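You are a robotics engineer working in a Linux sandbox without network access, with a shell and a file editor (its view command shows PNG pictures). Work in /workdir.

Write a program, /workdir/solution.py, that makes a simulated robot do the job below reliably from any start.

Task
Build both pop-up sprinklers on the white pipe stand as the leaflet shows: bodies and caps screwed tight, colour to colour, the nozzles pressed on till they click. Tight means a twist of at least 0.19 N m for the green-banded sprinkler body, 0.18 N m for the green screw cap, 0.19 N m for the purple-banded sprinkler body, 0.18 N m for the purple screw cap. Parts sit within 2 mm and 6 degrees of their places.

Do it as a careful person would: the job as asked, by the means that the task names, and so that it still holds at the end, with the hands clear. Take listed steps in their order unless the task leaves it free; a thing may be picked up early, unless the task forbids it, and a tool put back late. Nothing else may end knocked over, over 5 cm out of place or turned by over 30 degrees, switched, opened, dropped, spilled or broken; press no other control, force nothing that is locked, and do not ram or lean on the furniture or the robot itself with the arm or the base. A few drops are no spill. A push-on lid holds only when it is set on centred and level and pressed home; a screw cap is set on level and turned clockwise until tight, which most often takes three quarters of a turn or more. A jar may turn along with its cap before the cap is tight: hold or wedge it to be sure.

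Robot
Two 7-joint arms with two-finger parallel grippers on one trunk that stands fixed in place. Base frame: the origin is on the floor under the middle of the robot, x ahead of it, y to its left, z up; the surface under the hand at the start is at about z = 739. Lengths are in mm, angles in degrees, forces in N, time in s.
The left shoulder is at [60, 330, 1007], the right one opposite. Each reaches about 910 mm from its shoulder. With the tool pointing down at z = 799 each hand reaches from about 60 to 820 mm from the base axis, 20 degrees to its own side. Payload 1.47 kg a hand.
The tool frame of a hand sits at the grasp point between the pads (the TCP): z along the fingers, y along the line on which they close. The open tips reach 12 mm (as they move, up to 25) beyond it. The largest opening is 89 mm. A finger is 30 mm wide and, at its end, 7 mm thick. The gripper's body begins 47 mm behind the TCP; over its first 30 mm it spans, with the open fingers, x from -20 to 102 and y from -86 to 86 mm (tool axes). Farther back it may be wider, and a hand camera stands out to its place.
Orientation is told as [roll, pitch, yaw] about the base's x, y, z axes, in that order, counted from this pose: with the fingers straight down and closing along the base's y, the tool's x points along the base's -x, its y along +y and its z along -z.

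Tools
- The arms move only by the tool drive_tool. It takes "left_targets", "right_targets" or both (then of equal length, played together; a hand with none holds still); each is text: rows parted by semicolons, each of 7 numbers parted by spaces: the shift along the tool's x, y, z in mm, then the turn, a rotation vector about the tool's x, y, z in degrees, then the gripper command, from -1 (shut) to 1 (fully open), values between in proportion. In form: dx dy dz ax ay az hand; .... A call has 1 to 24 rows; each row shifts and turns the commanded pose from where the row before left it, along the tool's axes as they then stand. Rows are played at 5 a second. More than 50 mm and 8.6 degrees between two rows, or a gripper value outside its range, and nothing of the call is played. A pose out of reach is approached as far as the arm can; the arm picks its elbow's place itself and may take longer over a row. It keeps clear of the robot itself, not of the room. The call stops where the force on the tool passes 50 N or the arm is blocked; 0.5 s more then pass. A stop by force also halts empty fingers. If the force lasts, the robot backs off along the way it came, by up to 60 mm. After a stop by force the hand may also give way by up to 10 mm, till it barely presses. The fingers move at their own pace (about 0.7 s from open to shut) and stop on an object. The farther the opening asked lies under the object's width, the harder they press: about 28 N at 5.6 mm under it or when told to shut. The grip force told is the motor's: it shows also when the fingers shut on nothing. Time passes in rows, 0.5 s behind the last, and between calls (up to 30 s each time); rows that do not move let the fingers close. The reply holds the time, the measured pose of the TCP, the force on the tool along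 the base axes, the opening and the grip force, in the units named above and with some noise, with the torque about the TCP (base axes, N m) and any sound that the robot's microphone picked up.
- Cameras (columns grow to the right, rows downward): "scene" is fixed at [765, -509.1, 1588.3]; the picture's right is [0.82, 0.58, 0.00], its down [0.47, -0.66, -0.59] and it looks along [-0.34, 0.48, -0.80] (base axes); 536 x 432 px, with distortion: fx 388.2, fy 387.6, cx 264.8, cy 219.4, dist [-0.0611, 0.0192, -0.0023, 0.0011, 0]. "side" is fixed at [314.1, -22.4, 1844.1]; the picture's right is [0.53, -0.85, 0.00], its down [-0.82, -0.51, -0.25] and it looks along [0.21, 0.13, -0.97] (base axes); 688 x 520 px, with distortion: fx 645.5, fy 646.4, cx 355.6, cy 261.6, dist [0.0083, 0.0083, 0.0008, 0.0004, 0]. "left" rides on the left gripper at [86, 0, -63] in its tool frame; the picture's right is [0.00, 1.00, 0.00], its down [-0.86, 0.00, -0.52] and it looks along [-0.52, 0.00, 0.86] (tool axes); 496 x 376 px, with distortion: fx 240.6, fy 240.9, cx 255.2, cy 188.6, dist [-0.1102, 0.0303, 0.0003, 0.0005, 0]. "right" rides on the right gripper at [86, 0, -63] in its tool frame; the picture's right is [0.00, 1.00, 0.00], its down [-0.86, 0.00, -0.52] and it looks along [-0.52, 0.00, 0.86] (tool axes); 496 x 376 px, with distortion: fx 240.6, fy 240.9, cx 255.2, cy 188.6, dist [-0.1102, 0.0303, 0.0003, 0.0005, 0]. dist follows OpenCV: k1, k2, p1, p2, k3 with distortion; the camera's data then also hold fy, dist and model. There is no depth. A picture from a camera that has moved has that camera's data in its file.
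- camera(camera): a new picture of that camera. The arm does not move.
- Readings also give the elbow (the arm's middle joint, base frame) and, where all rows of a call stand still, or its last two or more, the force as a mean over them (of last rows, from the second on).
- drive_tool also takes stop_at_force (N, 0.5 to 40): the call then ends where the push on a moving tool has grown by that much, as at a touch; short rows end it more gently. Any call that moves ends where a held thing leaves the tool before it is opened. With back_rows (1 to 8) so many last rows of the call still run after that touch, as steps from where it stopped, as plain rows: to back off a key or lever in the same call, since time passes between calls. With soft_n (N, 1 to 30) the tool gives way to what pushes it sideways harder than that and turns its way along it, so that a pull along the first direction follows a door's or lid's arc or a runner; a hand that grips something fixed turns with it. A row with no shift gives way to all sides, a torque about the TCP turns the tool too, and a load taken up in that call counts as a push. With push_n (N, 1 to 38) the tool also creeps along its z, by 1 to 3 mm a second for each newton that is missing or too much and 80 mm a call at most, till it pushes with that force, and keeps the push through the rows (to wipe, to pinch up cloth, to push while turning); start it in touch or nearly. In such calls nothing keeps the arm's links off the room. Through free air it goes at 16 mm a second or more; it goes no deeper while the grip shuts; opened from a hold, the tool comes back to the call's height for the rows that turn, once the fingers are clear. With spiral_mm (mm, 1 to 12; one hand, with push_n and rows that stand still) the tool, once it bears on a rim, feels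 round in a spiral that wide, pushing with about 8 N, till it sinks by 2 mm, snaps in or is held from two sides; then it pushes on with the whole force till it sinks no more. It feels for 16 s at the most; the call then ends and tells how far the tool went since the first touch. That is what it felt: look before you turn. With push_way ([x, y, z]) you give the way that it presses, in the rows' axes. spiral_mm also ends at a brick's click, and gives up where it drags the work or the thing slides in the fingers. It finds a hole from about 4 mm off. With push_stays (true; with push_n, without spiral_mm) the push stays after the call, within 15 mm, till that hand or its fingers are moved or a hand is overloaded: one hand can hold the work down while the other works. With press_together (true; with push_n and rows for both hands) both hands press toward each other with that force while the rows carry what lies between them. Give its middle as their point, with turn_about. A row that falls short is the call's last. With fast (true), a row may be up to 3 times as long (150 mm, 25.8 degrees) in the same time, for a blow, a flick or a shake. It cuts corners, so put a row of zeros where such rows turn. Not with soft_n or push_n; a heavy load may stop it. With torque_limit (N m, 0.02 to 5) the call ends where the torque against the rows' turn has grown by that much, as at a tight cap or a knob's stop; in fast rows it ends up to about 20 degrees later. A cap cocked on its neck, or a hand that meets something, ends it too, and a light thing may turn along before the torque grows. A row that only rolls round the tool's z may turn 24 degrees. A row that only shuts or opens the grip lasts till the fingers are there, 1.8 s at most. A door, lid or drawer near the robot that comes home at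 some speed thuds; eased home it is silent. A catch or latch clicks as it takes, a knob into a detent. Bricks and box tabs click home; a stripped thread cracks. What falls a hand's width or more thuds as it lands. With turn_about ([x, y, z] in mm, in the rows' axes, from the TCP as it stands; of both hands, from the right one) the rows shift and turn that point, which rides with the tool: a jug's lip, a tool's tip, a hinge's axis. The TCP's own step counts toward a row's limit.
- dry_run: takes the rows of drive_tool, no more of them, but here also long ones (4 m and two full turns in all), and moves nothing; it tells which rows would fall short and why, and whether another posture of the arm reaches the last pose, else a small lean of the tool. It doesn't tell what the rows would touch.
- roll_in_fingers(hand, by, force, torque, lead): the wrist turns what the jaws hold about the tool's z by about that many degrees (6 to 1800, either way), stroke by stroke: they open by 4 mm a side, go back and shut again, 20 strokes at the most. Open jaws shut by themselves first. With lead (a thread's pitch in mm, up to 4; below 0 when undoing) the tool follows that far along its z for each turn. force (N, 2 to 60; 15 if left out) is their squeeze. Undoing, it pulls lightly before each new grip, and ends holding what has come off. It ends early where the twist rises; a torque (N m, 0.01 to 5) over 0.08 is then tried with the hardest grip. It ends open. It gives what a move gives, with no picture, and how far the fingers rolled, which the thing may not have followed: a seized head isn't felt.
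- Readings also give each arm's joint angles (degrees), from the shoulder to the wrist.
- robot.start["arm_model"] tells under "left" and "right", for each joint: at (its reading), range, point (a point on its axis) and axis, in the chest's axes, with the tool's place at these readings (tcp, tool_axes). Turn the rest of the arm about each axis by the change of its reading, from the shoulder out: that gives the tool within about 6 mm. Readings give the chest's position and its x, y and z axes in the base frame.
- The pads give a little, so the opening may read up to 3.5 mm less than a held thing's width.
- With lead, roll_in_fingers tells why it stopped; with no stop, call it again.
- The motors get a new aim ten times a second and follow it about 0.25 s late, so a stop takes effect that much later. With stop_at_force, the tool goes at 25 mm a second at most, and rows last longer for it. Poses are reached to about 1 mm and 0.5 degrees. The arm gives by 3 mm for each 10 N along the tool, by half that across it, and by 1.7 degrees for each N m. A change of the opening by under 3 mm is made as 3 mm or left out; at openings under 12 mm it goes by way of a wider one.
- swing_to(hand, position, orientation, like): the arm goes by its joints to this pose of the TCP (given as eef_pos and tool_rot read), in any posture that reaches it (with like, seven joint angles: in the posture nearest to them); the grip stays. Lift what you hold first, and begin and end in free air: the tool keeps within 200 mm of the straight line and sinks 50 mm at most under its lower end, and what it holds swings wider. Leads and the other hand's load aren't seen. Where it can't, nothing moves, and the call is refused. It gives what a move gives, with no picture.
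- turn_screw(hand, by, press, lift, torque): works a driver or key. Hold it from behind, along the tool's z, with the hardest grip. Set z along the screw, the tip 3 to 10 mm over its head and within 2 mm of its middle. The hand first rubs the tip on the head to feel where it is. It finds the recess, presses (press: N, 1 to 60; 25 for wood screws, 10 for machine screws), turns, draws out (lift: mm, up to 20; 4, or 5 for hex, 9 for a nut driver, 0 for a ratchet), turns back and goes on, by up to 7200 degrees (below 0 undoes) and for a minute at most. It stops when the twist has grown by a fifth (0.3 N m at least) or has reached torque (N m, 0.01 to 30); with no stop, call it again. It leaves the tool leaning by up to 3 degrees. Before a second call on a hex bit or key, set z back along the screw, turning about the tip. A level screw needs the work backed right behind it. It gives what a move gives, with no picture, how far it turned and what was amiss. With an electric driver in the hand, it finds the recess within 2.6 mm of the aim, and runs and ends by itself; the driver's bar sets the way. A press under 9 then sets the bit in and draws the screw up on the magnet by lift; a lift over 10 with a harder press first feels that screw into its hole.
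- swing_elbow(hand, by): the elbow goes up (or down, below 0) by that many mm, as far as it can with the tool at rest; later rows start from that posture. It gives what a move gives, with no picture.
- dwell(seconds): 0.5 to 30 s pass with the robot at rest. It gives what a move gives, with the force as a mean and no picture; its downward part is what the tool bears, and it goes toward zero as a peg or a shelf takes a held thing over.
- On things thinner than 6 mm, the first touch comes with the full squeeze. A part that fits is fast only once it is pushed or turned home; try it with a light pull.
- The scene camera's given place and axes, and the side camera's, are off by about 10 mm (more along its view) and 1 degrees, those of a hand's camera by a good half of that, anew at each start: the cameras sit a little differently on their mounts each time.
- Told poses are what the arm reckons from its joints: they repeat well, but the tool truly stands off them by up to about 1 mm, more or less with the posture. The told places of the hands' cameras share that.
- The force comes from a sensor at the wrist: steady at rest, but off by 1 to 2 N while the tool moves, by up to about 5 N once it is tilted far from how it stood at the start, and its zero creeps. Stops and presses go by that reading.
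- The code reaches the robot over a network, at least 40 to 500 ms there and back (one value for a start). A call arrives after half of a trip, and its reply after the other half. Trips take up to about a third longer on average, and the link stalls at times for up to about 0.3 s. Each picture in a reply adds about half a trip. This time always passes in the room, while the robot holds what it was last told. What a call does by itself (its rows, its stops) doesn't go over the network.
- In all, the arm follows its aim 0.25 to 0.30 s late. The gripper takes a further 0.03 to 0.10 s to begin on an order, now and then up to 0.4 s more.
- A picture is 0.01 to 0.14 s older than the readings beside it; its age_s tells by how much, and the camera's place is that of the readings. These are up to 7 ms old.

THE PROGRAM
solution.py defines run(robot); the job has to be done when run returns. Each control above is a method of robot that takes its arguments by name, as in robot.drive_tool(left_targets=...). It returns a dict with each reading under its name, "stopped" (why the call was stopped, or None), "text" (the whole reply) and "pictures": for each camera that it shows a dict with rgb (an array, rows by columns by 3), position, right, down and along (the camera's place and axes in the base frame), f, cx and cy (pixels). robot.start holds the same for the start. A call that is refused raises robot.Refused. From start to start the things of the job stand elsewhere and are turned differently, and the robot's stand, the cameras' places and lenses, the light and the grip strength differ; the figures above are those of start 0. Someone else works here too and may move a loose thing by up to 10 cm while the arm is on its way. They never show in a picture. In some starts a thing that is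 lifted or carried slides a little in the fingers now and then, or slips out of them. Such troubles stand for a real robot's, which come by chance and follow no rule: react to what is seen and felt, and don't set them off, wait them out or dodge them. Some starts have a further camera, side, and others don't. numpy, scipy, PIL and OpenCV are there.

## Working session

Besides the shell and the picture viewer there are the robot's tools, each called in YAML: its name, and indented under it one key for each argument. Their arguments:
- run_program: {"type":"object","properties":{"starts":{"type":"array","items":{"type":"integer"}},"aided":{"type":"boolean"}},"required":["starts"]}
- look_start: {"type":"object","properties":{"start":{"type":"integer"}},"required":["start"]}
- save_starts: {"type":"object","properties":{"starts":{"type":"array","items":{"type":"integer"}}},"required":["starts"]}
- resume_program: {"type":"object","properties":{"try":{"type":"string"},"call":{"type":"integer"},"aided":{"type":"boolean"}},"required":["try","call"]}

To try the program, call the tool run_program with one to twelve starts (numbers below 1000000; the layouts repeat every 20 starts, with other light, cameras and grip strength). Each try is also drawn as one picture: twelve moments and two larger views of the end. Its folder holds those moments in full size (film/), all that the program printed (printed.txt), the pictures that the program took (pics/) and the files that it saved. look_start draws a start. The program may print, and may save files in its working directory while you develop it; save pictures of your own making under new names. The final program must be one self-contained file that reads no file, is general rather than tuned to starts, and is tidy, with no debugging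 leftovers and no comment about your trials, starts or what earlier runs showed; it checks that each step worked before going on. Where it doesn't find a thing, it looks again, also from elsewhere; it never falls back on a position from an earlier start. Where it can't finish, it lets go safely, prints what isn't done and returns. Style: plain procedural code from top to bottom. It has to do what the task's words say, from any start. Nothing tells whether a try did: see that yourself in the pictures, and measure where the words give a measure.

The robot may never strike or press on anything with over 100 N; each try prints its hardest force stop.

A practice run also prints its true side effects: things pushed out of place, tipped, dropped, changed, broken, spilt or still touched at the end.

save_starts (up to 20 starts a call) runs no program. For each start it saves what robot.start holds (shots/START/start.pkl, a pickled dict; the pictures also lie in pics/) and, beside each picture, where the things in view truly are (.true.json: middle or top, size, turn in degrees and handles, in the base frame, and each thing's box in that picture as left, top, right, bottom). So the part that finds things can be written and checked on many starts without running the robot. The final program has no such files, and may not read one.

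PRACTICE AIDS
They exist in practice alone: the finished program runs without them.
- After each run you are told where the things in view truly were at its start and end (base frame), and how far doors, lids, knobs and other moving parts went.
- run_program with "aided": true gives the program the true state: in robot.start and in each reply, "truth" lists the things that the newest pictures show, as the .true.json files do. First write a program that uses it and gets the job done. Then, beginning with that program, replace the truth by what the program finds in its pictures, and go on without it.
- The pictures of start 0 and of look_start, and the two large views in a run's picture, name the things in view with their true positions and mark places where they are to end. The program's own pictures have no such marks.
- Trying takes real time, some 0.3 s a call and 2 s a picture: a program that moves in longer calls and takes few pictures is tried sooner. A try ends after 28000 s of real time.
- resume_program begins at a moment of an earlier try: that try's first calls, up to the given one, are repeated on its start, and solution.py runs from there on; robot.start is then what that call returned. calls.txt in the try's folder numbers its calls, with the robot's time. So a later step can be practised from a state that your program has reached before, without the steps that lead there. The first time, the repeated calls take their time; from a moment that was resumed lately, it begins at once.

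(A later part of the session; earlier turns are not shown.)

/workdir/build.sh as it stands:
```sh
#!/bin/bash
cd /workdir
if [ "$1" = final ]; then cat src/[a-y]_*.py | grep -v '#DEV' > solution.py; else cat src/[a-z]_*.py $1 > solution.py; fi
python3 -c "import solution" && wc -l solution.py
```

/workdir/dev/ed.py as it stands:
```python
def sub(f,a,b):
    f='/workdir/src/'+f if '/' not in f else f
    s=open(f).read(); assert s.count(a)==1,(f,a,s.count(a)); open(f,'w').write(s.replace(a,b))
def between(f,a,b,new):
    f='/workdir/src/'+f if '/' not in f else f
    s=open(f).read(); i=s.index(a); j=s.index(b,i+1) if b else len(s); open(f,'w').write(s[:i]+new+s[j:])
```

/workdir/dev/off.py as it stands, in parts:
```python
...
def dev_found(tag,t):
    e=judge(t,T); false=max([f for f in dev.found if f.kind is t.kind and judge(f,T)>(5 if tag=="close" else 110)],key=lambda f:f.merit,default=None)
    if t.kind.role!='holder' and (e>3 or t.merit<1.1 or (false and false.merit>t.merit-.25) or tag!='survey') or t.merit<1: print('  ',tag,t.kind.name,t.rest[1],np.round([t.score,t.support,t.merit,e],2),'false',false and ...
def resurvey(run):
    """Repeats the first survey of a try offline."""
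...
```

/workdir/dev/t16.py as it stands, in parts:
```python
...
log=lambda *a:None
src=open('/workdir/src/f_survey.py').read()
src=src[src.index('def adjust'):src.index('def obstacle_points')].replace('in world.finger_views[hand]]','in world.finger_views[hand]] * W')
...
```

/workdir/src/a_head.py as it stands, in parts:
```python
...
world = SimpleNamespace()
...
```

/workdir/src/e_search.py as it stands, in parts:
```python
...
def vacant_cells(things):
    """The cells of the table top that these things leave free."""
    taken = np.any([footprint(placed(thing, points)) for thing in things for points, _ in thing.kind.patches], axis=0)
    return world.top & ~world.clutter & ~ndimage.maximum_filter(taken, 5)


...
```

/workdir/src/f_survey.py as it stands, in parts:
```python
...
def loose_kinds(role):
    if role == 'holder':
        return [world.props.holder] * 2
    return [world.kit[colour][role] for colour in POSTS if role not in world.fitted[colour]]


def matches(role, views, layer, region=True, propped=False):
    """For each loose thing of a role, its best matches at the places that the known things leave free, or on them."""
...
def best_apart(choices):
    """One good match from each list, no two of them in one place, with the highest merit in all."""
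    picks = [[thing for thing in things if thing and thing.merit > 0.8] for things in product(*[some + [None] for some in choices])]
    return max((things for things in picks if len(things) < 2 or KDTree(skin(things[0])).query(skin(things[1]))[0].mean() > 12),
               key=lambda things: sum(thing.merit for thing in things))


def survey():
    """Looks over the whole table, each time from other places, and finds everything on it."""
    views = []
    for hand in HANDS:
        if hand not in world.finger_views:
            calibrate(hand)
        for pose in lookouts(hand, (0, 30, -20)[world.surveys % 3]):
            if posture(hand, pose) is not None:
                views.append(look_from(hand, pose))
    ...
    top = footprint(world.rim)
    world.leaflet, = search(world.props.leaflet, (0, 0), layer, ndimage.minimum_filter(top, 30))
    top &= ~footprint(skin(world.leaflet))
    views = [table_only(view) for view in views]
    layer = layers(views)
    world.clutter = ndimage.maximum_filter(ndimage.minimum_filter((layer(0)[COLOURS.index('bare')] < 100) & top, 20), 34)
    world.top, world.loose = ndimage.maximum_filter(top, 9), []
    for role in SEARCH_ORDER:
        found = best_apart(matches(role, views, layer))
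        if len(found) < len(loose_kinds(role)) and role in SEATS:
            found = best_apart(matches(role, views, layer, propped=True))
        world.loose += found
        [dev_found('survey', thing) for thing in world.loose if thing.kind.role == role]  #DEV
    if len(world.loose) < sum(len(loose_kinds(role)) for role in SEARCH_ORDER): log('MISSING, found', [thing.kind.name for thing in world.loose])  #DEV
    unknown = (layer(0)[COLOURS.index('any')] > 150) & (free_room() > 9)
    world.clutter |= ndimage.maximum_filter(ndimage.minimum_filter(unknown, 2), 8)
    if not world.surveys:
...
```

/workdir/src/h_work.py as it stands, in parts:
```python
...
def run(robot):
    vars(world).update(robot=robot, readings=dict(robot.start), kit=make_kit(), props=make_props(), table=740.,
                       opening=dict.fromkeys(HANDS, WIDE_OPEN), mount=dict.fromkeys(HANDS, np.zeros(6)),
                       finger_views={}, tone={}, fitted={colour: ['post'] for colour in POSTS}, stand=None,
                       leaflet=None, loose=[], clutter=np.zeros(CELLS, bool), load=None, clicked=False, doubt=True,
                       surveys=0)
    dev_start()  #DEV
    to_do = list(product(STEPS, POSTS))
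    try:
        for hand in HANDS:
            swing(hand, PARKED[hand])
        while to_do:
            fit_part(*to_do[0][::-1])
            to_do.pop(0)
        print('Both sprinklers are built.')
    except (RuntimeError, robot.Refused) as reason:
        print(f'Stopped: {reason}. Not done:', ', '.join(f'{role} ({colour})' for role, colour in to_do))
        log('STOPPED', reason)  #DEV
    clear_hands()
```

```bash
cd /workdir && cat src/a_head.py src/b_model.py src/c_motion.py
```

```text
"""Builds the two pop-up sprinklers on the pipe stand.

Lengths are in mm, angles in degrees, forces in N and torques in N m.  A hand's pose is the
vector [x, y, z, yaw, lean, tilt]: yaw is where its camera side points, tilt lifts that side,
and lean tips the line on which the fingers close.  A part's pose is its foot and its axis.
"""
from contextlib import suppress
from functools import cache, partial
from itertools import product
from types import SimpleNamespace

import cv2
import numpy as np
from numpy.linalg import norm
from scipy import ndimage
from scipy.spatial import KDTree
from scipy.spatial.transform import Rotation

HANDS = ('left', 'right')
SIDE = {'left': 1, 'right': -1}
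SHOULDER = {hand: np.array([60., 330. * SIDE[hand], 1007.]) for hand in HANDS}
PARKED = {hand: np.array([450., 605 * SIDE[hand], 1090, 35 * SIDE[hand], 0, 0]) for hand in HANDS}
WRIST = np.array([-76, 0, 246.8])
WIDE_OPEN = 88.7
UP = np.array([0., 0., 1.])

world = SimpleNamespace()


class Retry(Exception):
    """Things are not as expected, so the step has to begin again."""


# ---------------------------------------------------------------- the kit

# The parts of a sprinkler in the leaflet's order, and how high over the table their feet come to sit.
SEATS = {'post': 0, 'body': 42, 'stem': 58, 'spring': 61.5, 'seal': 121, 'cap': 118, 'filter': 136.5, 'nozzle': 150.4}
STEPS = list(SEATS)[1:]
TALLER = {'green': 0, 'purple': 35}
TIGHT = 0.19


# Every part is a stack of tubes: (outer radius, bore radius, from, to, colour).
def body_tubes(length, colour):
    return [(18.2, 10.4, 0, 20, 'dark'), (18.2, 0, 20, 44, colour), (18.2, 0, 44, length - 10, 'dark'),
            (17.85, 16.25, length - 10, length, 'dark')]


def stem_tubes(length):
    return [(15, 0, 1, 3, 'grey'), (8.3, 0, 3, length - 7, 'grey'), (7, 4.8, length - 7, length, 'grey')]


def spring_tubes(length):
    return [(11.2, 9.4, 0, 1, 'wire'), (11.2, 0, 1, length - 1, 'wire'), (11.2, 9.4, length - 1, length, 'wire')]


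def cap_tubes(colour):
    return [(22.75, 19, 0.5, 15.8, colour), (21.06, 12.53, 17.9, 18, colour)]


def nozzle_tubes(colour):
    return [(10.45, 7.3, 0, 15.6, colour), (9.5, 2.25, 16.9, 17, colour)]


SEAL_TUBES = [(15.5, 8.9, 0, 6, 'light'), (18, 0, 6, 8, 'light'), (12, 8.9, 8, 14, 'light')]
FILTER_TUBES = [(4.3, 0, 2, 20.5, 'wire'), (6.7, 3.15, 20.5, 22, 'white')]

# The stand as rods (foot, axis, tubes) about the middle between its posts.
POSTS = {'green': -60., 'purple': 60.}
CROSS_PIPE = [(16, 0, -82, -58, 'dark'), (13.4, 0, -58, -26, 'light'), (16.3, 0, -26, 26, 'light'),
              (13.4, 0, 26, 58, 'light'), (16, 0, 58, 82, 'dark')]
MAIN_PIPE = [(16.3, 0, -86, -36, 'light'), (13.4, 0, -36, 36, 'light'), (16.3, 0, 36, 86, 'light')]
PIPES = [((0, 0, 16.4), (1, 0, 0), MAIN_PIPE), ((-115, 0, 16.4), (0, 1, 0), CROSS_PIPE),
         ((115, 0, 16.4), (0, 1, 0), CROSS_PIPE + [(7.5, 0, 82, 112, 'yellow')])]
HOLDER_RODS = [((-30, 0, 12), UP, [(8, 0, 0, 26, 'wood')]), ((30, 0, 12), UP, [(9, 5, 0, 12, 'grey')]),
               *[((0, y, 12), (1, 0, 0), [(0, 0, -60, 0, 'wood'), (0, 0, 0, 60, 'wood')]) for y in (-25, 25)],
               *[((x, 0, 12), (0, 1, 0), [(0, 0, -25, 25, 'wood')]) for x in (-60, 60)]]


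def post_tubes(colour):
    return [(17, 0, 34, 42, colour), (9.86, 0, 42, 50.8, 'grey'), (8, 6.08, 52.9, 53, 'grey')]


# Edges of a finger that its camera sees, from the pad's face and the tip: start, end, sample count.
FINGER_EDGES = [((13, 2.5, 1), (13, 6, 1), 5), ((16.24, 6.8, -4), (16.24, 6.8, -14), 8),
                ((9, 0, -1.43), (-9, 0, -1.43), 10), ((-14.08, 0, -7), (-14.08, 0, -28), 14),
                ((7, 8.8, -10.38), (7, 11.5, -10.38), 3), ((8.06, 13.85, -18), (8.06, 13.85, -33), 10)]
# A camera's mount, found from these sharp edges, is corrected by this for the rounding of the real ones.
ROUNDED_EDGES = (0, 0.63, -0.25, 0.35, 0, 0)


def rod_patches(rods):
    """Points just under the outer skin of the tubes, with their colour."""
    patches = []
    for foot, axis, tubes in rods:
        for radius, _, low, high, colour in tubes:
            ring = spin('z', np.arange(0, 360, 30))[:, :, 0] * (radius - 1.5)
            rings = [ring + height * UP for height in np.arange(high, low, -6)
                     if not any(other[0] > radius and other[2] < height < other[3] for other in tubes)]
            if radius and colour and rings:
                patches.append((np.vstack(rings) @ frame_along(axis).T + foot, colour))
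    return patches


def sheet(width, front, back):
    """Points of a rectangle whose front and back edges are given as (y, z)."""
    across, along = grid(0.5, 1 / int(6 + width / 20), 2).T
    return np.c_[across * width, np.outer(0.5 - along, front) + np.outer(0.5 + along, back)]


def border(width, front, back):
    """Points along the sides and the front of a level rectangle."""
    corners = [(-width / 2, back, 0), (-width / 2, front, 0), (width / 2, front, 0), (width / 2, back, 0)]
    return np.vstack([np.linspace(start, end, 100) for start, end in zip(corners, corners[1:])])


def make_kind(name, rods=(), sheets=(), **more):
    patches = rod_patches(rods) + list(sheets)
    return SimpleNamespace(**{'name': name, 'role': name.split()[-1], 'rods': rods, 'patches': patches,
                              'bulk': np.vstack([points for points, _ in patches]), 'rests': [(0, 0)],
                              'yaws': range(0, 360, 4), 'around': None, 'unlike': 'any', **more})


def part_kind(name, tubes, hold):
    """A part that is gripped at the height hold.

    Its rests, as height of the foot and pitch of the axis, are upright, lying, and on a holder or upside down.
    After a fall it may also be propped up by something else.
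    """
    profile = np.array([(radius, height) for radius, _, low, high, _ in tubes for height in (low, high)])
    radius, length = profile.max(0)
    pitches = np.radians(np.arange(181))
    feet = (profile @ [np.sin(pitches), -np.cos(pitches)]).max(0)
    lying = 90 + np.argmin((feet + length / 2 * np.cos(pitches))[90:100])
    rests = [(0, 0), (feet[lying], lying), (12, 0) if 'spring' in name else (length, 180)]
    propped = [(feet[pitch], pitch) for pitch in (20, 66, 78, 102, 114)] + [(12, 0), (feet[lying] + 12, lying)]
    return make_kind(name, [((0, 0, 0), UP, tubes)], tubes=tubes, radius=radius, length=length, hold=hold,
                     rests=rests, propped=propped)


def make_kit():
    """For each colour, the kinds of its parts by their role."""
    shared, kit = [part_kind('seal', SEAL_TUBES, 14.3), part_kind('filter', FILTER_TUBES, 20)], {}
    for colour, size, tip in (('green', 'short', 'yellow'), ('purple', 'tall', 'red')):
        extra = TALLER[colour]
        kinds = [part_kind('post', post_tubes(colour), 0),
                 part_kind(f'{colour} body', body_tubes(85 + extra, colour), 65.5 + extra),
                 part_kind(f'{size} stem', stem_tubes(99 + extra), 85.5 + extra),
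                 part_kind(f'{size} spring', spring_tubes(59.5 + extra), 55 + extra),
                 part_kind(f'{colour} cap', cap_tubes(colour), 8.5),
                 part_kind(f'{tip} nozzle', nozzle_tubes(tip), 9.5)]
        kit[colour] = {kind.role: kind for kind in kinds + shared}
    return kit


def make_props():
    on_top, off_top = (np.vstack([border(1400 - 2 * way * gap, way * gap, 750) for gap in (4, 15, 40)]) for way in (1, -1))
    return SimpleNamespace(
        table=make_kind('table', sheets=[(on_top, 'bare')], around=off_top, unlike='bare', yaws=np.arange(-115, -65, 0.5)),
        leaflet=make_kind('leaflet', sheets=[(sheet(410, (5, 6), (40, 55)), 'light')],
                          bulk=sheet(430, (-2, 0), (193, 270)), around=border(440, -7, 0), yaws=range(-140, -40)),
        holder=make_kind('holder', HOLDER_RODS, [(sheet(110, (-20, 12), (20, 12)), 'wood')],
                         around=np.r_[border(140, -35, 35), border(140, 35, -35)], unlike='wood'))


def seat(colour, role):
    return SEATS[role] + TALLER[colour] * (SEATS[role] > 100)


def stack(colour, shown=SEATS):
    """The tubes of a post and of the parts on it; those not shown have no colour and only hide the others."""
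    return [(outer, inner, low + seat(colour, role), high + seat(colour, role), role in shown and tint)
            for role in world.fitted[colour] for outer, inner, low, high, tint in world.kit[colour][role].tubes]


def stack_height(colour):
    return max(tube[3] for tube in stack(colour))


def stand_kind():
    return make_kind('stand', PIPES + [((x, 0, 0), UP, stack(colour)) for colour, x in POSTS.items()])

# ---------------------------------------------------------------- reach and clearance

def wrap(angle):
    return (angle + 180) % 360 - 180


def heading(vector):
    return np.degrees(np.arctan2(vector[1], vector[0]))


def spin(axis, angle):
    """Rotation matrices about the x, y or z axis."""
    return Rotation.from_rotvec(np.multiply.outer(np.radians(angle), np.eye(3)['xyz'.index(axis)])).as_matrix()


def axes(pose):
    return Rotation.from_euler('ZXY', [pose[3], pose[4], -pose[5]], degrees=True).as_matrix() * [1, -1, -1]


def shifted(pose, shift):
    return pose + np.r_[shift, 0, 0, 0]


def reading(hand, name):
    return np.array(world.readings[f'{hand}_{name}'], float)


def hand_pose(hand):
    told = Rotation.from_euler('xyz', reading(hand, 'tool_rot'), degrees=True).as_matrix()
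    angles = Rotation.from_matrix(told * [-1, -1, 1]).as_euler('ZXY', degrees=True)
    return np.r_[reading(hand, 'eef_pos'), angles * [1, 1, -1]]


def opening_of(hand):
    return float(reading(hand, 'gripper_width'))


def load_of(hand):
    return world.load if world.load and world.load.hand == hand else None


def to_polar(hand, pose):
    """A pose as the shoulder sees it: distance, bearing, height, yaw from that bearing, lean, tilt."""
    away = pose[:2] - SHOULDER[hand][:2]
    return np.r_[norm(away), heading(away), pose[2], wrap(pose[3] - heading(away)), pose[4:]]


def from_polar(hand, polar):
    place = SHOULDER[hand] + polar[0] * spin('z', polar[1])[:, 0]
    return np.r_[place[:2], polar[2], polar[1] + polar[3], polar[4:]]


def posture(hand, pose):
    """Joint angles with the elbow up and no joint near its limit, or None if there are none."""
    roll = to_polar(hand, pose)[3]
    q7 = np.tile(np.arange(-72, 73, 3.) - roll, 2)
    branch = np.repeat([1, -1], len(q7) // 2)
    wrist = (axes(pose) * [-1, -1, 1]) @ spin('z', -q7)
    span = pose[:3] - wrist @ WRIST - SHOULDER[hand]
    bend = ((span ** 2).sum(1) - 297.67 ** 2 - 351.16 ** 2) / (2 * 297.67 * 351.16)
    q4 = 22.91 + np.degrees(np.arccos(np.clip(bend, -1, 1)))
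    in_forearm = spin('y', -q4) @ [52.5, 0, 293] + [-77.5, 0, 342.5]
    in_wrist = np.einsum('nij,ni->nj', wrist, span)
    flex = in_forearm[:, 2] / np.hypot(in_wrist[:, 0], in_wrist[:, 2])
    q6 = wrap(heading([in_wrist[:, 2], -in_wrist[:, 0]]) + branch * np.degrees(np.arccos(np.clip(flex, -1, 1))))
    forearm = wrist @ spin('y', -q6)
    q5 = wrap(180 * (in_forearm[:, 0] < 0) - heading(np.einsum('nij,ni->jn', forearm, span)))
    upper = forearm @ spin('z', -q5) @ spin('y', -q4)
    sign = np.where(upper[:, 2, 0] <= 0, 1, -1)
    q2 = sign * np.degrees(np.arccos(np.clip(upper[:, 2, 2], -1, 1)))
    joints = np.c_[heading(sign * upper[:, :2, 2].T), q2, heading(sign * upper[:, 2, :2].T * [[-1], [1]]), q4, q5, q6, q7]
    elbow_drop = abs(upper[:, 2, 1])
    fine = ((abs(flex) < 1) & (elbow_drop < 0.5) & (q4 > 36) & (q4 < 166)
            & (abs(q5) < 110) & (q6 > -60) & (q6 < 165) & (abs(q7) < 163))
    if abs(roll) > 166 or not fine.any():
        return None
    best = joints[fine][np.argmin((elbow_drop + abs(q5) / 300)[fine])]
    best[::2] *= -SIDE[hand]
    return best


def tip_length(opening):
    """How far the finger tips reach beyond the TCP."""
    return np.sqrt(55 ** 2 - (opening / 2 - 8.9) ** 2) - 30.04


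def hand_boxes(opening):
    """Low and high corners of boxes around one half of the hand, in its own axes, finger first."""
    pad, tip = opening / 2, tip_length(opening)
    return np.array([[[-15, pad, tip - 12], [16.5, pad + 7.5, tip + 1]],
                     [[-15, pad, tip - 58], [16.5, pad + 15, tip - 10]],
                     [[-20, 0, -80], [20, pad + 42, tip - 57]],
                     [[-40, 0, -175], [40, 66, -74]],
                     [[20, 0, -110], [103, 22, -47]],
                     [[-55, 0, -300], [55, 55, -175]]])


def ground_gaps(pose, opening):
    """Height of each of the hand's boxes over the table."""
    rise = axes(pose)[2]
    rise[1] = -abs(rise[1])
    return pose[2] + (hand_boxes(opening) * rise).min(1).sum(1) - world.table


def clearance(pose, opening, obstacles, load=None):
    """Least distance from the hand, and from the part that it carries, to the obstacle points."""
    local = (obstacles - pose[:3]) @ axes(pose)
    local = local[(abs(local - [0, 0, -90]) < [170, 140, 260]).all(1)]
    boxes = hand_boxes(opening)
    folded = np.c_[local[:, 0], abs(local[:, 1]), local[:, 2]][:, None]
    beyond = np.maximum(boxes[:, 0] - folded, folded - boxes[:, 1])
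    gap = (norm(np.maximum(beyond, 0), axis=2) + np.minimum(beyond.max(2), 0)).min(initial=40)
    if load is not None:
        along = (local - load.foot) @ load.turn[:, 2]
        aside = norm(np.cross(local - load.foot, load.turn[:, 2]), axis=1) - load.kind.radius
        past = np.maximum(-along, along - load.kind.length)
        gap = np.hypot(np.maximum(aside, 0), np.maximum(past, 0)).min(initial=gap)
    return min(gap, ground_gaps(pose, opening)[2:].min())


def room(hand, pose, opening, obstacles, load=None):
    """The clearance of the hand and the wrist; far below zero where the arm cannot or must not go."""
    joints = posture(hand, pose)
    if joints is None or SIDE[hand] * pose[1] < -280:
        return -99
    wrist = pose[:3] - (axes(pose) * [-1, -1, 1]) @ spin('z', SIDE[hand] * joints[6]) @ WRIST
    around = min(norm(obstacles - wrist, axis=1).min(initial=200), wrist[2] - world.table) - 60
    return min(clearance(pose, opening, obstacles, load), around)


def sweep(hand, start, end, step=35):
    """Poses, a row apart, that lead round the shoulder from one polar pose to another."""
    change = abs(end - start)
    way = norm([change[0], np.radians(change[1]) * max(start[0], end[0]), change[2]])
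    turn = abs((end - start)[[1, 3]].sum()) + change[4:].sum()
    return [from_polar(hand, polar) for polar in np.linspace(start, end, int(max(way / step, turn / 8.3)) + 2)]


def raised(hand, polar, height, level):
    """That polar pose lifted to a height, pointing down if asked, and drawn in as far as the reach needs."""
    polar = np.r_[polar[:2], max(polar[2], height), polar[3], polar[4:] * (not level)]
    for distance in np.linspace(polar[0], 470, 16):
        polar[0] = distance
        if posture(hand, from_polar(hand, polar)) is not None:
            break
    return polar


def hover(load):
    """The gap to keep under a load, which may slide in the fingers."""
    return 12 + 0.15 * load.kind.length


def safe_height(load):
    """How high the TCP goes for the fingers and their load to pass over all parts, wherever these stand."""
    tallest = max(135, *map(stack_height, POSTS))
    return world.table + tallest + max(45, norm(load.foot) + hover(load) + 5 if load else 0)


def access(hand, pose, opening, obstacles, load=None):
    """The least room at a pose and on the way down to it."""
    least, end = room(hand, pose, opening, obstacles, load), to_polar(hand, pose)
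    if least < 0:
        return least
    way = sweep(hand, raised(hand, end, safe_height(load), False), end)[:-1]
    return min(least, *(room(hand, step, opening, obstacles, load) for step in way))


def route(hand, goal):
    """The ends of the legs of the lowest way up, across and down that keeps clear of everything known."""
    obstacles, options = obstacle_points(), []
    start, end = to_polar(hand, hand_pose(hand)), to_polar(hand, goal)
    for height in safe_height(load_of(hand)) + np.arange(0, 200, 30):
        corners = [raised(hand, start, height, False), raised(hand, start, height, True),
                   raised(hand, end, height, True), raised(hand, end, height, False), end]
        spare = min(clearance(pose, opening_of(hand), obstacles, load_of(hand)) - 18
                    for pair in zip(corners, corners[1:4]) for pose in sweep(hand, *pair))
        options.append((spare, corners))
        if spare >= 0:
            break
    return max(options, key=lambda option: option[0])[1]


# ---------------------------------------------------------------- moving

def drive(hand, poses, **options):
    """Plays one row for each step from pose to pose, beginning where the hand stands; tells if they were cut short."""
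    command = np.clip(2 * world.opening[hand] / WIDE_OPEN - 1, -1, 1)
    rows = []
    for before, after in zip(poses, poses[1:]):
        turn = Rotation.from_matrix(axes(before).T @ axes(after)).as_rotvec(degrees=True)
        row = np.r_[(after - before)[:3] @ axes(before), turn, command]
        rows.append(' '.join(f'{value:.3f}' for value in row))
    for first in range(0, len(rows), 24):
        reply = world.robot.drive_tool(**{f'{hand}_targets': ';'.join(rows[first:first + 24])}, **options)
        world.readings.update(reply)
        world.clicked |= 'snap' in reply['text'] or 'click' in reply['text']
        dev_drive(hand, reply, options)  #DEV
        check_hold()
        if reply['stopped']:
            return True
    return False


def check_hold():
    if world.load and opening_of(world.load.hand) < world.load.width - 5:
        name, world.load, world.doubt = world.load.kind.name, None, True
        raise Retry(f'the {name} has left the fingers')


def move(hand, goal, step=30, **options):
    """Goes to a near pose in a straight line."""
    start = hand_pose(hand)
    change = np.r_[goal[:3] - start[:3], wrap(goal[3:] - start[3:])]
    count = int(max(norm(change[:3]) / step, abs(change[3:]).sum() / 8)) + 1
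    return drive(hand, np.linspace(start, start + change, count + 1), **options)


def nudge(hand, shift, step=30):
    move(hand, shifted(hand_pose(hand), shift), step)


def tare(hand):
    world.tare = [reading(hand, 'ft_force'), reading(hand, 'ft_torque')] @ axes(hand_pose(hand))


def felt(hand):
    """The force and the torque on the tool since it was tared."""
    return [reading(hand, 'ft_force'), reading(hand, 'ft_torque')] - world.tare @ axes(hand_pose(hand)).T


def settle(hand, goal, tolerance):
    """Takes out what the finger tips, or the foot of their load, miss a pose by, unless they touch something."""
    point = world.load.foot if world.load else 20 * UP
    for _ in range(8):
        here = hand_pose(hand)
        miss = (goal - here)[:3] + (axes(goal) - axes(here)) @ point
        if norm(miss * [1, 1, 0.6]) < tolerance or norm(felt(hand)[0]) > 3:
            break
        nudge(hand, 0.6 * miss)


def grip(hand, opening):
    world.opening[hand] = min(opening, WIDE_OPEN)
    drive(hand, [hand_pose(hand)] * 2)
    return opening_of(hand)


def swing(hand, goal):
    """Goes to a pose in free air by the joints, which also brings the arm into its usual posture."""
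    angles = Rotation.from_matrix(axes(goal) * [-1, 1, -1]).as_euler('xyz', degrees=True)
    joints = posture(hand, goal)
    if joints is not None:
        with suppress(world.robot.Refused):
            world.readings.update(world.robot.swing_to(hand=hand, position=goal[:3].tolist(),
                                                       orientation=angles.tolist(), like=joints.tolist()))
    check_hold()
    return arrived(hand, goal)


def arrived(hand, goal):
    miss = hand_pose(hand) - goal
    return norm(miss[:3]) < 6 and norm(wrap(miss[3:])) < 3


def follow_route(hand, goal):
    """Goes up, across and down to a pose; tells whether the hand got there."""
    for corner in route(hand, goal):
        if not arrived(hand, from_polar(hand, corner)):
            drive(hand, sweep(hand, to_polar(hand, hand_pose(hand)), corner))
        if not arrived(hand, from_polar(hand, corner)):
            log('FELL SHORT', hand, from_polar(hand, corner).round(), hand_pose(hand).round(), reading(hand, 'joint angles'), world.readings['stopped'])  #DEV
            return False
    return True


def park(hand):
    """Takes the hand aside, where the upper arm stands upright and can unwind without moving the hand."""
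    if arrived(hand, PARKED[hand]):
        return
    follow_route(hand, PARKED[hand])
    if hand_pose(hand)[2] < safe_height(load_of(hand)) - 10 or not swing(hand, PARKED[hand]):
        raise Retry(f'the {hand} arm did not get aside')


def travel(hand, goal):
    """Takes the hand to any pose, after the other one has gone aside."""
    park(HANDS[hand == 'left'])
    if not follow_route(hand, goal):
        park(hand)
        swing(hand, from_polar(hand, raised(hand, to_polar(hand, goal), PARKED[hand][2], True)))
        if not follow_route(hand, goal):
            raise Retry(f'the {hand} arm did not get there')


def carry(goal):
    """Takes the load to a pose, gently and low over the table where there is such a way."""
    hand, corners = world.load.hand, low_way(world.load, goal)
    park(HANDS[hand == 'left'])
    drive(hand, [hand_pose(hand)] + [pose for leg in zip(corners, corners[1:]) for pose in sweep(hand, *leg, 12)[1:]])
    if not arrived(hand, goal):
        log('HIGH CARRY', len(corners))  #DEV
        travel(hand, goal)
```

```bash
cd /workdir && cat src/d_vision.py src/z_dev.py; cat dev/ed.py dev/off.py dev/sum.py
```

```text
# ---------------------------------------------------------------- cameras and outlines

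def make_view(hand, shot):
    return SimpleNamespace(hand=hand, image=shot['rgb'].astype(np.float32), place=np.array(shot['position']),
                           turn=np.c_[shot['right'], shot['down'], shot['along']], lens=shot['dist'],
                           focal=np.array([shot['f'], shot['fy']]), middle=np.array([shot['cx'], shot['cy']]),
                           pose=hand_pose(hand), opening=opening_of(hand),
                           free=np.ones(shot['rgb'].shape[:2], np.uint8), colours=None)


def take_view(hand):
    world.readings.update(world.robot.dwell(seconds=0.5))
    check_hold()
    reply = world.robot.camera(camera=hand)
    dev_view(hand, reply)  #DEV
    return make_view(hand, reply['pictures'][hand])


def eye(view):
    return view.place + view.turn @ world.mount[view.hand][:3]


def project(view, points, mount=None):
    """Pixels of points in the base frame; mount is the camera's shift and turn from its told place."""
    mount = world.mount[view.hand] if mount is None else mount
    seen = ((points - view.place) @ view.turn - mount[:3]) @ cv2.Rodrigues(np.radians(mount[3:]))[0]
    flat = seen[..., :2] / np.maximum(seen[..., 2:], 5)
    k1, k2, p1, p2, k3 = view.lens
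    square = np.minimum(flat[..., :1] ** 2 + flat[..., 1:] ** 2, 3)
    stretch = 1 + square * (k1 + square * (k2 + square * k3)) + 2 * flat @ [[p2], [p1]]
    return (flat * stretch + square * [p2, p1]) * view.focal + view.middle


def cover(view, points):
    """Marks the pixels behind a convex body as hidden."""
    hull = cv2.convexHull(project(view, points).round().astype(np.int32))
    cv2.fillConvexPoly(view.free, hull, 0)
    cv2.polylines(view.free, [hull], True, 0, 5)


def cover_fingers(view):
    for box, side in product(hand_boxes(view.opening)[:3], (1, -1)):
        box = np.maximum(box, [-99, view.opening / 2, -99])
        cover(view, np.array(list(product(*box.T))) * [1, side, 1] @ axes(view.pose).T + view.pose[:3])
    view.free[:3] = view.free[-45:] = view.free[:, :3] = view.free[:, -3:] = 0
    return view


def lookup(image, pixels):
    index = np.clip(pixels + 0.5, 0, [image.shape[1] - 1, image.shape[0] - 1]).astype(int)
    return image[index[..., 1], index[..., 0]]


def frame_along(axis):
    """A rotation whose z is that axis and whose y is level."""
    return spin('z', heading(axis)) @ spin('y', np.degrees(np.arccos(np.clip(axis[2], -1, 1))))


def rod_outline(tubes, viewer):
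    """Points and tangents of the rims and flanks of a stack of tubes that the viewer can see."""
    ring = spin('z', np.arange(3.75, 360, 7.5))
    points, tangents = [], []
    for outer, inner, low, high, _ in filter(lambda tube: tube[4], tubes):
        for radius, height in product({outer, inner} - {0}, (low, high)):
            points.append(ring[:, :, 0] * radius + height * UP)
            tangents.append(ring[:, :, 1])
        spread = np.degrees(np.arccos(outer / max(norm(viewer[:2]), outer)))
        heights = np.linspace(low, high, int(min(high - low, 20)) + 2)[1:-1, None]
        for flank in spin('z', heading(viewer) + np.array([spread, -spread]))[:, :, 0]:
            points.append(flank * outer + heights * UP)
            tangents.append(np.ones_like(heights) * UP)
    points, tangents = np.vstack(points), np.vstack(tangents)
    rays = viewer - points
    run = (rays[:, :2] ** 2).sum(1) + 1e-9
    nearest = -(points * rays)[:, :2].sum(1) / run
    visible = np.ones(len(points), bool)
    for outer, _, low, high, _ in tubes:
        half = np.sqrt(np.maximum(nearest ** 2 - ((points[:, :2] ** 2).sum(1) - (0.99 * outer) ** 2) / run, 0))
        slab = np.sort(([low + 0.04, high - 0.04] - points[:, 2:]) / (rays[:, 2:] + 1e-9))
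        visible &= np.minimum(nearest + half, slab[:, 1]) <= np.maximum(np.maximum(nearest - half, slab[:, 0]), 0)
    return points[visible], tangents[visible]


def outline(rods, viewer):
    pieces = []
    for foot, axis, tubes in rods:
        turn = frame_along(axis)
        points, tangents = rod_outline(tubes, (viewer - foot) @ turn)
        pieces.append([points @ turn.T + foot, tangents @ turn.T])
    return np.concatenate(pieces, axis=1)


def finger_outline(opening):
    pieces = []
    for (start, end, count), side in product(FINGER_EDGES[:6 if opening < 55 else 4], (1, -1)):
        points = (np.linspace(start, end, count) + [0, opening / 2, tip_length(opening)]) * [1, side, 1]
        pieces.append([points, np.gradient(points, axis=0)])
    return np.concatenate(pieces, axis=1)


def nearest_edges(view, pixels, normals, reach):
    """How far along each normal the likeliest edge lies, and how strong it is."""
    steps = np.arange(-reach - 1.5, reach + 1.51, 0.5)
    profile = 0
    for aside in (-1, 0, 1):
        line = (pixels + aside * normals[:, ::-1] * [-1, 1])[:, None] + steps[:, None] * normals[:, None]
        profile += cv2.remap(view.image, line.astype(np.float32), None, cv2.INTER_CUBIC, borderMode=cv2.BORDER_REPLICATE)
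    slope = norm(profile[:, 3:] - profile[:, :-3], axis=2) / 7.8
    before, here, after, steps = slope[:, :-2], slope[:, 1:-1], slope[:, 2:], steps[2:-3] + 0.25
    merit = (here >= before) * (here > after) * (here > 2) * np.sqrt(here) * np.exp(-(steps / reach) ** 2)
    best = np.arange(len(pixels)), merit.argmax(1)
    between = 0.25 * (before - after)[best] / np.minimum((before - 2 * here + after)[best], -1e-6)
    return steps[best[1]] + np.clip(between, -0.25, 0.25), here[best] * (merit[best] > 0)


def edge_normals(view, points, tangents, mount=None):
    along = project(view, points + 0.1 * tangents, mount) - project(view, points, mount)
    return along[:, ::-1] * [1, -1] / (norm(along, axis=1, keepdims=True) + 1e-12)


def edge_votes(view, points, tangents, shifts):
    """How well an outline lies on the picture's edges at each of many shifts."""
    rise, run = np.gradient(cv2.GaussianBlur(np.sqrt(view.image), (0, 0), 1.2), axis=(0, 1))
    normals, votes = edge_normals(view, points, tangents), np.zeros(len(shifts))
    for point, normal in zip(points, normals):
        if lookup(view.free, project(view, point)):
            pixels = project(view, point + shifts)
            votes += np.sqrt(norm(lookup(run, pixels) * normal[0] + lookup(rise, pixels) * normal[1], axis=1))
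    return votes


def grid(half, step, size):
    """Points round zero, a step apart, in so many dimensions."""
    return np.array(list(product(np.arange(-half, half + step / 2, step), repeat=size)))


def fit(sightings, start, spread, reaches):
    """Changes the values till the outlines lie on the edges in the pictures.

    A sighting is a view, a function that gives an outline as a viewer sees it, and a function that
    turns the values into that outline's turn and origin and the camera's mount.  Returns the
    values and, for each sighting, the share of its outline that lies on an edge.
    """
    def pixels_of(view, place, points, values):
        turn, origin, mount = place(values)
        return project(view, points @ turn.T + origin, mount)

    start, spread = np.array(start, float), np.array(spread, float)
    values, nudges = start.copy(), np.eye(len(start)) * 0.01
    for reach in reaches:
        slopes, misses, weights, support = [np.zeros((0, len(start)))], [[]], [[]], []
        for view, shape, place in sightings:
            turn, origin, mount = place(values)
            points, tangents = shape((eye(view) - origin) @ turn)
            pixels = pixels_of(view, place, points, values)
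            free = lookup(view.free, pixels) > 0
            if free.sum() < max(12, 0.25 * len(free)):
                support.append(np.nan)
                continue
            points, pixels = points[free], pixels[free]
            normals = edge_normals(view, points @ turn.T + origin, tangents[free] @ turn.T, mount)
            miss, strength = nearest_edges(view, pixels, normals, reach)
            slopes.append(np.transpose([((pixels_of(view, place, points, values + nudge) - pixels) * normals).sum(1)
                                        for nudge in nudges]) / 0.01)
            misses.append(miss)
            weights.append(np.minimum(strength / 10, 1))
            support.append(np.mean(np.minimum(strength / 5, 1) * (abs(miss) < 0.8)))
        slopes, misses, weights = np.vstack(slopes), np.concatenate(misses), np.concatenate(weights)
        change = np.zeros(len(start))
        for _ in range(6):
            trust = slopes.T * weights ** 2 / (1 + ((misses - slopes @ change) / (0.22 * reach)) ** 2)
            change = np.linalg.solve(trust @ slopes + np.diag(spread ** -2), trust @ misses + (start - values) / spread ** 2)
        values += change
    return values, np.array(support)


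def finger_sighting(view):
    shape = finger_outline(view.opening)
    view.free[:3] = view.free[-3:] = view.free[:, :3] = view.free[:, -3:] = 0
    return view, lambda viewer: shape, lambda mount: (axes(view.pose), view.pose[:3], mount)


def mount_from_fingers(views):
    """Where a hand's camera sits on its mount, from the fingers that it sees, and how well they fit."""
    sightings, shifts, votes = [finger_sighting(view) for view in views], grid(21, 1.5, 3) * [1, 1, 1.5], 0
    for view in views:
        points, tangents = finger_outline(view.opening) @ axes(view.pose).T
        votes += edge_votes(view, points + view.pose[:3], tangents, -shifts @ view.turn.T)
    fits = [fit(sightings, np.r_[shift, 0, 0, 0], [10, 10, 20, 1, 1, 1], (5, 4, 3, 2, 2))
            for shift in shifts[np.argsort(-votes)[:8]]]
    mount, support = max(fits, key=lambda result: result[1].mean())
    return mount + ROUNDED_EDGES, support.mean()


import pickle, time
np.set_printoptions(suppress=True, linewidth=200, legacy='1.25')
dev = SimpleNamespace(truth={}, n=0, aim=np.zeros(3), t0=time.time())
def log(*a): print(f"[{world.readings['time_s']:.0f} p{dev.n}]", *a, file=open('log.txt', 'a'))
def dev_note(T):
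    for t in T or []:
        old = dev.truth.setdefault(t['name'], [])
        two = t['name'] in ('wiper seal', 'nozzle filter', 'wooden parts holder')
        near = [o for o in old if norm(np.subtract(o['centre'], t['centre'])) < 3 and abs(o['tilt'] - t['tilt']) < 3] if 'tilt' in t else []
        if world.load and all(x in t['name'] for x in world.load.kind.name.split()):
            c = carried(); d = t['centre'] - placed(c, c.kind.length / 2 * UP)
            if norm(d) < 40:
                tilt = np.degrees(np.arccos(c.turn[2, 2]))
                if norm(d) > 2.2 or abs(tilt - t['tilt']) > 1.6: log('  TRUTH load off', (d @ axes(hand_pose(c.hand))).round(1), 'tilt', t['tilt'], round(tilt, 1))
                continue
        if not near:
            if len(old) > two: log('  TRUTH', t['name'], t['centre'], t.get('yaw'), t.get('tilt'), t.get('foot_top_z'))
            old.append(t)
def dev_start(): dev_note(world.robot.start.get('truth'))
def dev_view(hand, reply):
    dev.n += 1; dev_note(reply.get('truth'))
    d = lambda t: t and dict(name=t.kind.name, **{k: v for k, v in vars(t).items() if k != 'kind'})
    pic = dict(reply['pictures'][hand]); pic['rgb'] = cv2.imencode('.png', pic['rgb'])[1]
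    pickle.dump(dict(hand=hand, pic=pic, truth=reply.get('truth'), last={k: v for k, v in world.readings.items() if k not in ('pictures', 'truth')},
                     mount=world.mount, table=world.table, tone=world.tone, fitted=world.fitted, load=d(world.load), stand=d(world.stand), leaflet=d(world.leaflet),
                     loose=[d(t) for t in world.loose], rim=getattr(world, 'rim', None), clutter=np.packbits(world.clutter), top=np.packbits(getattr(world, 'top', world.clutter))), open(f'v{dev.n:03d}.pkl', 'wb'))
def dev_drive(hand, reply, options):
    more = [l for l in reply['text'].split('\n') if not l.startswith(('left', 'right', 'chest', 'time_s', 'stopped', 'truth', 'stops so'))]
    if more or reply['stopped']: log('  >>', (reply['stopped'] or '')[:200], str(more)[:200], options, opening_of(hand))
def dev_found(tag, thing):
    c = placed(thing, getattr(thing.kind, 'length', 0) / 2 * UP)
    e = min([norm((c - t['centre'])[:2]) for n, T in dev.truth.items() if all(x in n for x in thing.kind.name.split()) for t in T], default=-1)
    log('  ', tag, thing.kind.name, c.round(), thing.rest[1], 'score', round(float(thing.score), 2), round(thing.support, 2), round(thing.merit, 2), 'err', round(e, 1), 'BAD' if e > 4 else '')
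def dev_step(hand, aim):
    if aim is not None: dev.aim = aim
    print(f"[{world.readings['time_s']:.0f}]", world.load.kind.name, (carried().foot - [*dev.aim[:2], world.table]).round(1), hand_pose(hand)[3:].round(1), felt(hand)[0].round(1), felt(hand)[1].round(2), opening_of(hand), file=open('steps.txt', 'a'))
def sub(f,a,b):
    f='/workdir/src/'+f if '/' not in f else f
    s=open(f).read(); assert s.count(a)==1,(f,a,s.count(a)); open(f,'w').write(s.replace(a,b))
def between(f,a,b,new):
    f='/workdir/src/'+f if '/' not in f else f
    s=open(f).read(); i=s.index(a); j=s.index(b,i+1) if b else len(s); open(f,'w').write(s[:i]+new+s[j:])
import glob,pickle,time,sys,os
for f in sorted(glob.glob('/workdir/src/[a-y]_*.py')): exec(compile(open(f).read(),f,'exec'))
sys.path.insert(0,'/workdir/dev')
from mont import mont
np.set_printoptions(suppress=True,precision=2,linewidth=200)
def log(*a): print(*a)
def loadview(f,h=None):
    d=pickle.load(open(f,'rb')); h=h or ('left' if 'left' in os.path.basename(f) else 'right')
    world.readings=d['last']; v=make_view(h,d['pic']); v.truth=d['truth']
    R=v.turn@Rotation.from_euler('zyx',[90,-31.13,0],degrees=True).as_matrix().T
    v.pose=np.r_[v.place-R@dict(left=[87,.33,-62.85],right=[85.5,0,-62.35])[h],Rotation.from_matrix(R*[1,-1,-1]).as_euler('ZXY',degrees=True)*[1,1,-1]]
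    return v
def rundir(s): return glob.glob(f'/workdir/runs/01[456]_start{s}')[0]
def load(s):
    D=rundir(s); g=lambda p:[loadview(f) for f in sorted(glob.glob(f'{D}/{p}.pkl'))]
    return g('sv_*'),g('fing_*'),g('st_*'),pickle.load(open(D+'/truth.pkl','rb'))
def overlay(v,uv,cen=None,half=60,z=6,uv2=None):
    if cen is None: cen=(uv.min(0)+uv.max(0))/2
    x0,y0=int(cen[0])-half,int(cen[1])-half
    M=np.array([[z,0,-(x0-.5)*z-.5],[0,z,-(y0-.5)*z-.5]],float)
    im=cv2.warpAffine(v.image.astype(np.uint8),M,(int(2*half*z),int(2*half*z)),flags=cv2.INTER_CUBIC)
    for U,col in ((uv,(255,0,0)),(uv2,(0,255,255))):
        if U is None: continue
        for p in U@M[:,:2].T+M[:,2]:
            if np.abs(p).max()<1e4: cv2.circle(im,(int(round(p[0])),int(round(p[1]))),1,col,-1)
    return im
def ortho(v,origin,yaw,z,half=(160,140),res=.4):
    a,b=np.meshgrid(np.arange(-half[0],half[0],res),-np.arange(-half[1],half[1],res))
    P=np.stack([a,b,0*a+z],-1)@spin('z',yaw).T+origin
    u=project(v,P).astype(np.float32)
    return cv2.remap(v.image,u,None,cv2.INTER_CUBIC).clip(0,255).astype(np.uint8)
def tubes_of(n):
    if 'stem' in n: return stem_tubes(99 if 'short' in n else 134)
    if 'spring' in n: return spring_tubes(59.5 if 'short' in n else 94.5)
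    if 'cap' in n: return cap_tubes(n.split()[0])
    if 'spray' in n: return nozzle_tubes(n.split()[0])
    if 'seal' in n: return SEAL_TUBES
    if 'filter' in n: return FILTER_TUBES
    if 'body' in n: return body_tubes(85 if 'green' in n else 120,n.split('-')[0])
def restore(run,n):
    """View n of a try, with the world as it was."""
    d=pickle.load(open(glob.glob(f'/workdir/runs/{run}')[0]+f'/v{n:03d}.pkl','rb'))
    if not hasattr(world,'kit'): world.kit=make_kit(); world.props=make_props()
    vars(world).update(readings=d['last'],mount=d['mount'],table=d['table'],tone=d['tone'],fitted=d['fitted'],rim=d['rim'],doubt=False,surveys=1)
    for k in('clutter','top'): setattr(world,k,np.unpackbits(d[k]).reshape(CELLS)>0)
    K={k.name:k for k in [*world.kit['green'].values(),*world.kit['purple'].values(),*vars(world.props).values(),stand_kind()]}
    mk=lambda t:t and SimpleNamespace(kind=K[t['name']],**{k:v for k,v in t.items() if k!='name'})
    world.load,world.stand,world.leaflet=map(mk,(d['load'],d['stand'],d['leaflet'])); world.loose=[mk(t) for t in d['loose']]
    d['pic']['rgb']=cv2.imdecode(d['pic']['rgb'],1); v=make_view(d['hand'],d['pic']); v.truth=d['truth']
    return cover_fingers(v)
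def show(v,t,half=60,z=4): return overlay(v,project(v,placed(t,outline(t.kind.rods,(eye(v)-t.foot)@t.turn)[0])),half=half,z=z)
def quality(t,V):
    q=[]
    for v in V:
        P,Tn=outline(t.kind.rods,(eye(v)-t.foot)@t.turn); P=placed(t,P); u=project(v,P); f=lookup(v.free,u)>0
        if f.sum()<20: continue
        miss,stg=nearest_edges(v,u[f],edge_normals(v,P[f],Tn[f]@t.turn.T),2); q.append(np.mean(np.exp(-(miss/.7)**2)*np.minimum(stg/5,1)))
    return np.mean(q)
def tune(cases,make,p,step=.4,rounds=3,spread=(3,3,1,.01,.01,3)):
    p=np.array(p,float)
    def f(p): 
        return np.mean([quality(changed(t,kind=make(p,t)),V) for t,V in cases])
    for r in range(rounds):
        cases=[(refined(changed(t,kind=make(p,t)),V,spread,(8,6,4,3,2,1.5) if r==0 else (2,1.5)),V) for t,V in cases]
        for i in range(len(p)):
            d=np.arange(-3,4)*step/(r+1); q=[f(p+np.eye(len(p))[i]*x) for x in d]; p[i]+=d[np.argmax(q)]
        print(p,round(max(q),3),flush=True)
    return cases
dev=SimpleNamespace()
def judge(t,T):
    c=placed(t,getattr(t.kind,'length',0)/2*UP)
    def err(u):
        e=norm((c-u['centre'])[:2])
        if t.kind.role in SEATS:
            d=abs(u['tilt']-t.rest[1]); e+=100*(d>30 and not(t.kind.role=='spring' and d>150))+100*(abs(c[2]-u['centre'][2])>5)
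        return e
    return min([err(u) for u in T if all(x in u['name'] for x in t.kind.name.split())],default=-1)
def dev_found(tag,t):
    e=judge(t,T); false=max([f for f in dev.found if f.kind is t.kind and judge(f,T)>(5 if tag=="close" else 110)],key=lambda f:f.merit,default=None)
    if t.kind.role!='holder' and (e>3 or t.merit<1.1 or (false and false.merit>t.merit-.25) or tag!='survey') or t.merit<1: print('  ',tag,t.kind.name,t.rest[1],np.round([t.score,t.support,t.merit,e],2),'false',false and np.round([false.rest[1],false.score,false.support,false.merit,judge(false,T)],2),flush=True)
def resurvey(run):
    """Repeats the first survey of a try offline."""
    import re
    global look_from,T,dev_found
    L=open(glob.glob(f'/workdir/runs/{run}')[0]+'/log.txt').read().split('\n')
    pn=lambda l:int(re.search(r' p(\d+)\]',l).group(1))
    M={l.split()[3]:(pn(l),np.array(re.findall(r'-?\d+\.\d*',l.split('array')[-1])[:6],float)) for l in L if ' mount ' in l}
    last=pn([l for l in L if 'adjust' in l][0]); FV={}
    for h in HANDS:
        FV[h]=[restore(run,M[h][0]-k) for k in (0,1)]
        for v in FV[h]: v.free[:]=1
    V=[restore(run,n) for n in (range(M['right'][0]+1,last+1) if last-M['right'][0]>6 else [M[h][0]+k for h in HANDS for k in range(1,7)])]; T=sum([v.truth or [] for v in V],[])
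    world.finger_views=FV; world.surveys=0; it=iter(V); look_from=lambda h,p:next(it)
    survey(); return V
def dump(f):
    d=lambda t:t and dict(name=t.kind.name,**{k:v for k,v in vars(t).items() if k!='kind'})
    pickle.dump({**{k:getattr(world,k) for k in 'table fitted clutter top rim'.split()},'things':[d(t) for t in (world.stand,world.leaflet,*world.loose)]},open(f,'wb'))
def undump(f):
    if not hasattr(world,'kit'): world.kit=make_kit(); world.props=make_props()
    vars(world).update(pickle.load(open(f,'rb')),load=None,doubt=False)
    K={k.name:k for k in [*world.kit['green'].values(),*world.kit['purple'].values(),*vars(world.props).values(),stand_kind()]}
    world.stand,world.leaflet,*world.loose=[SimpleNamespace(kind=K[t['name']],**{k:v for k,v in t.items() if k!='name'}) for t in world.things]
import sys,re,glob,numpy as np
for d in sorted(sum([glob.glob('/workdir/runs/'+a) for a in sys.argv[1:]],[])):
    L=open(d+'/log.txt').read().split('\n'); g=lambda k:[l for l in L if k in l]; num=lambda s:[float(x) for x in re.findall(r'-?\d+\.\d*',s)]
    ck=np.array([num(l.split('CHECK')[1]) for l in g('CHECK')]).reshape(-1,5)
    print(d[-12:],'tight',[l.split('tight ')[1] for l in g(' tight ')],'peck',len(g('PECK')),'held',len(g('HELD')),'slid',len(g('SLID')),'short',len(g('FELL')),'thud',len(g('thud')),'snap',len(g('snap')),
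      'check',len(ck) and (ck[:,4].min(),ck[:,2].min(),ck[:,2].max()) and np.array([ck[:,4].min(),ck[:,2].min(),ck[:,2].max()]),'stand',min([num(l)[-1] for l in g('  stand [')],default=0),'tamp',[(round(num(l.split('tamp')[1])[2]),num(l.split('tamp')[1])[3]) for l in g('tamp')])
    for l in L:
        if ('>>' in l and not any(k in l for k in('as much as was asked','amount asked','heard: snap','left the tool'))) or '50 N' in l or 'STOPPED' in l or 'BAD' in l and 'holder' not in l: print('    ',l[:170])
```

```bash
cd /workdir && cat > /tmp/e.py <<'EOF'
exec(open('/workdir/dev/ed.py').read())
sub('f_survey.py','''def survey():''','''def find_all(role, views, layer):
    """The loose things of a role.  One that is missing is sought apart from its twin, and then on top of other things."""
    choices, found = [[] for _ in loose_kinds(role)], []
    for propped in (False, False, True):
        if len(found) < len(choices):
            more = matches(role, views, layer, vacant_cells([world.leaflet, *found]), propped)
            choices = [old + new for old, new in zip(choices, more)]
            found = best_apart(choices)
    return found


def survey():''')
between('f_survey.py','''        found = best_apart(matches(role, views, layer))''','''        [dev_found('survey\'''','''        world.loose += find_all(role, views, layer)
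''')
sub('b_model.py',"""'rests': [(0, 0)],
                              'yaws'""","""'rests': [(0, 0)], 'propped': [],
                              'yaws'""")
sub('h_work.py',"surveys=0)","surveys=0, post_views=[])")
EOF
python3 /tmp/e.py && ./build.sh && cat > dev/t30.py <<'EOF'
exec(open('/workdir/dev/off.py').read())
t=time.time(); resurvey(sys.argv[1]); print([(x.kind.name,x.foot.round()) for x in world.loose if x.kind.role=='holder'], len(world.loose), time.time()-t)
EOF
OMP_NUM_THREADS=1 python3 dev/t30.py 019_start32
```

```text
1728 solution.py
adjust [ 0.13  0.3  -0.09  0.17 -0.05  0.04 -0.14  0.08 -0.08  0.04  0.06 -0.04 -0.32]
   survey short stem 0 [0.72 0.81 1.66 0.58] false [  0.     0.68   0.72   1.56 601.32]
   survey tall spring 0 [0.55 0.63 1.43 0.34] false [  0.     0.55   0.66   1.47 685.8 ]
adjust [ 0.01 -0.01  0.05 -0.01 -0.    0.01 -0.04 -0.05 -0.01 -0.04  0.03  0.01  0.09]
table 742.6 stand [578.1  72.5 742.6] 0.36 0.74
[('holder', array([ 501., -265.,  743.])), ('holder', array([375., 427., 742.]))] 16 21.02036476135254
```

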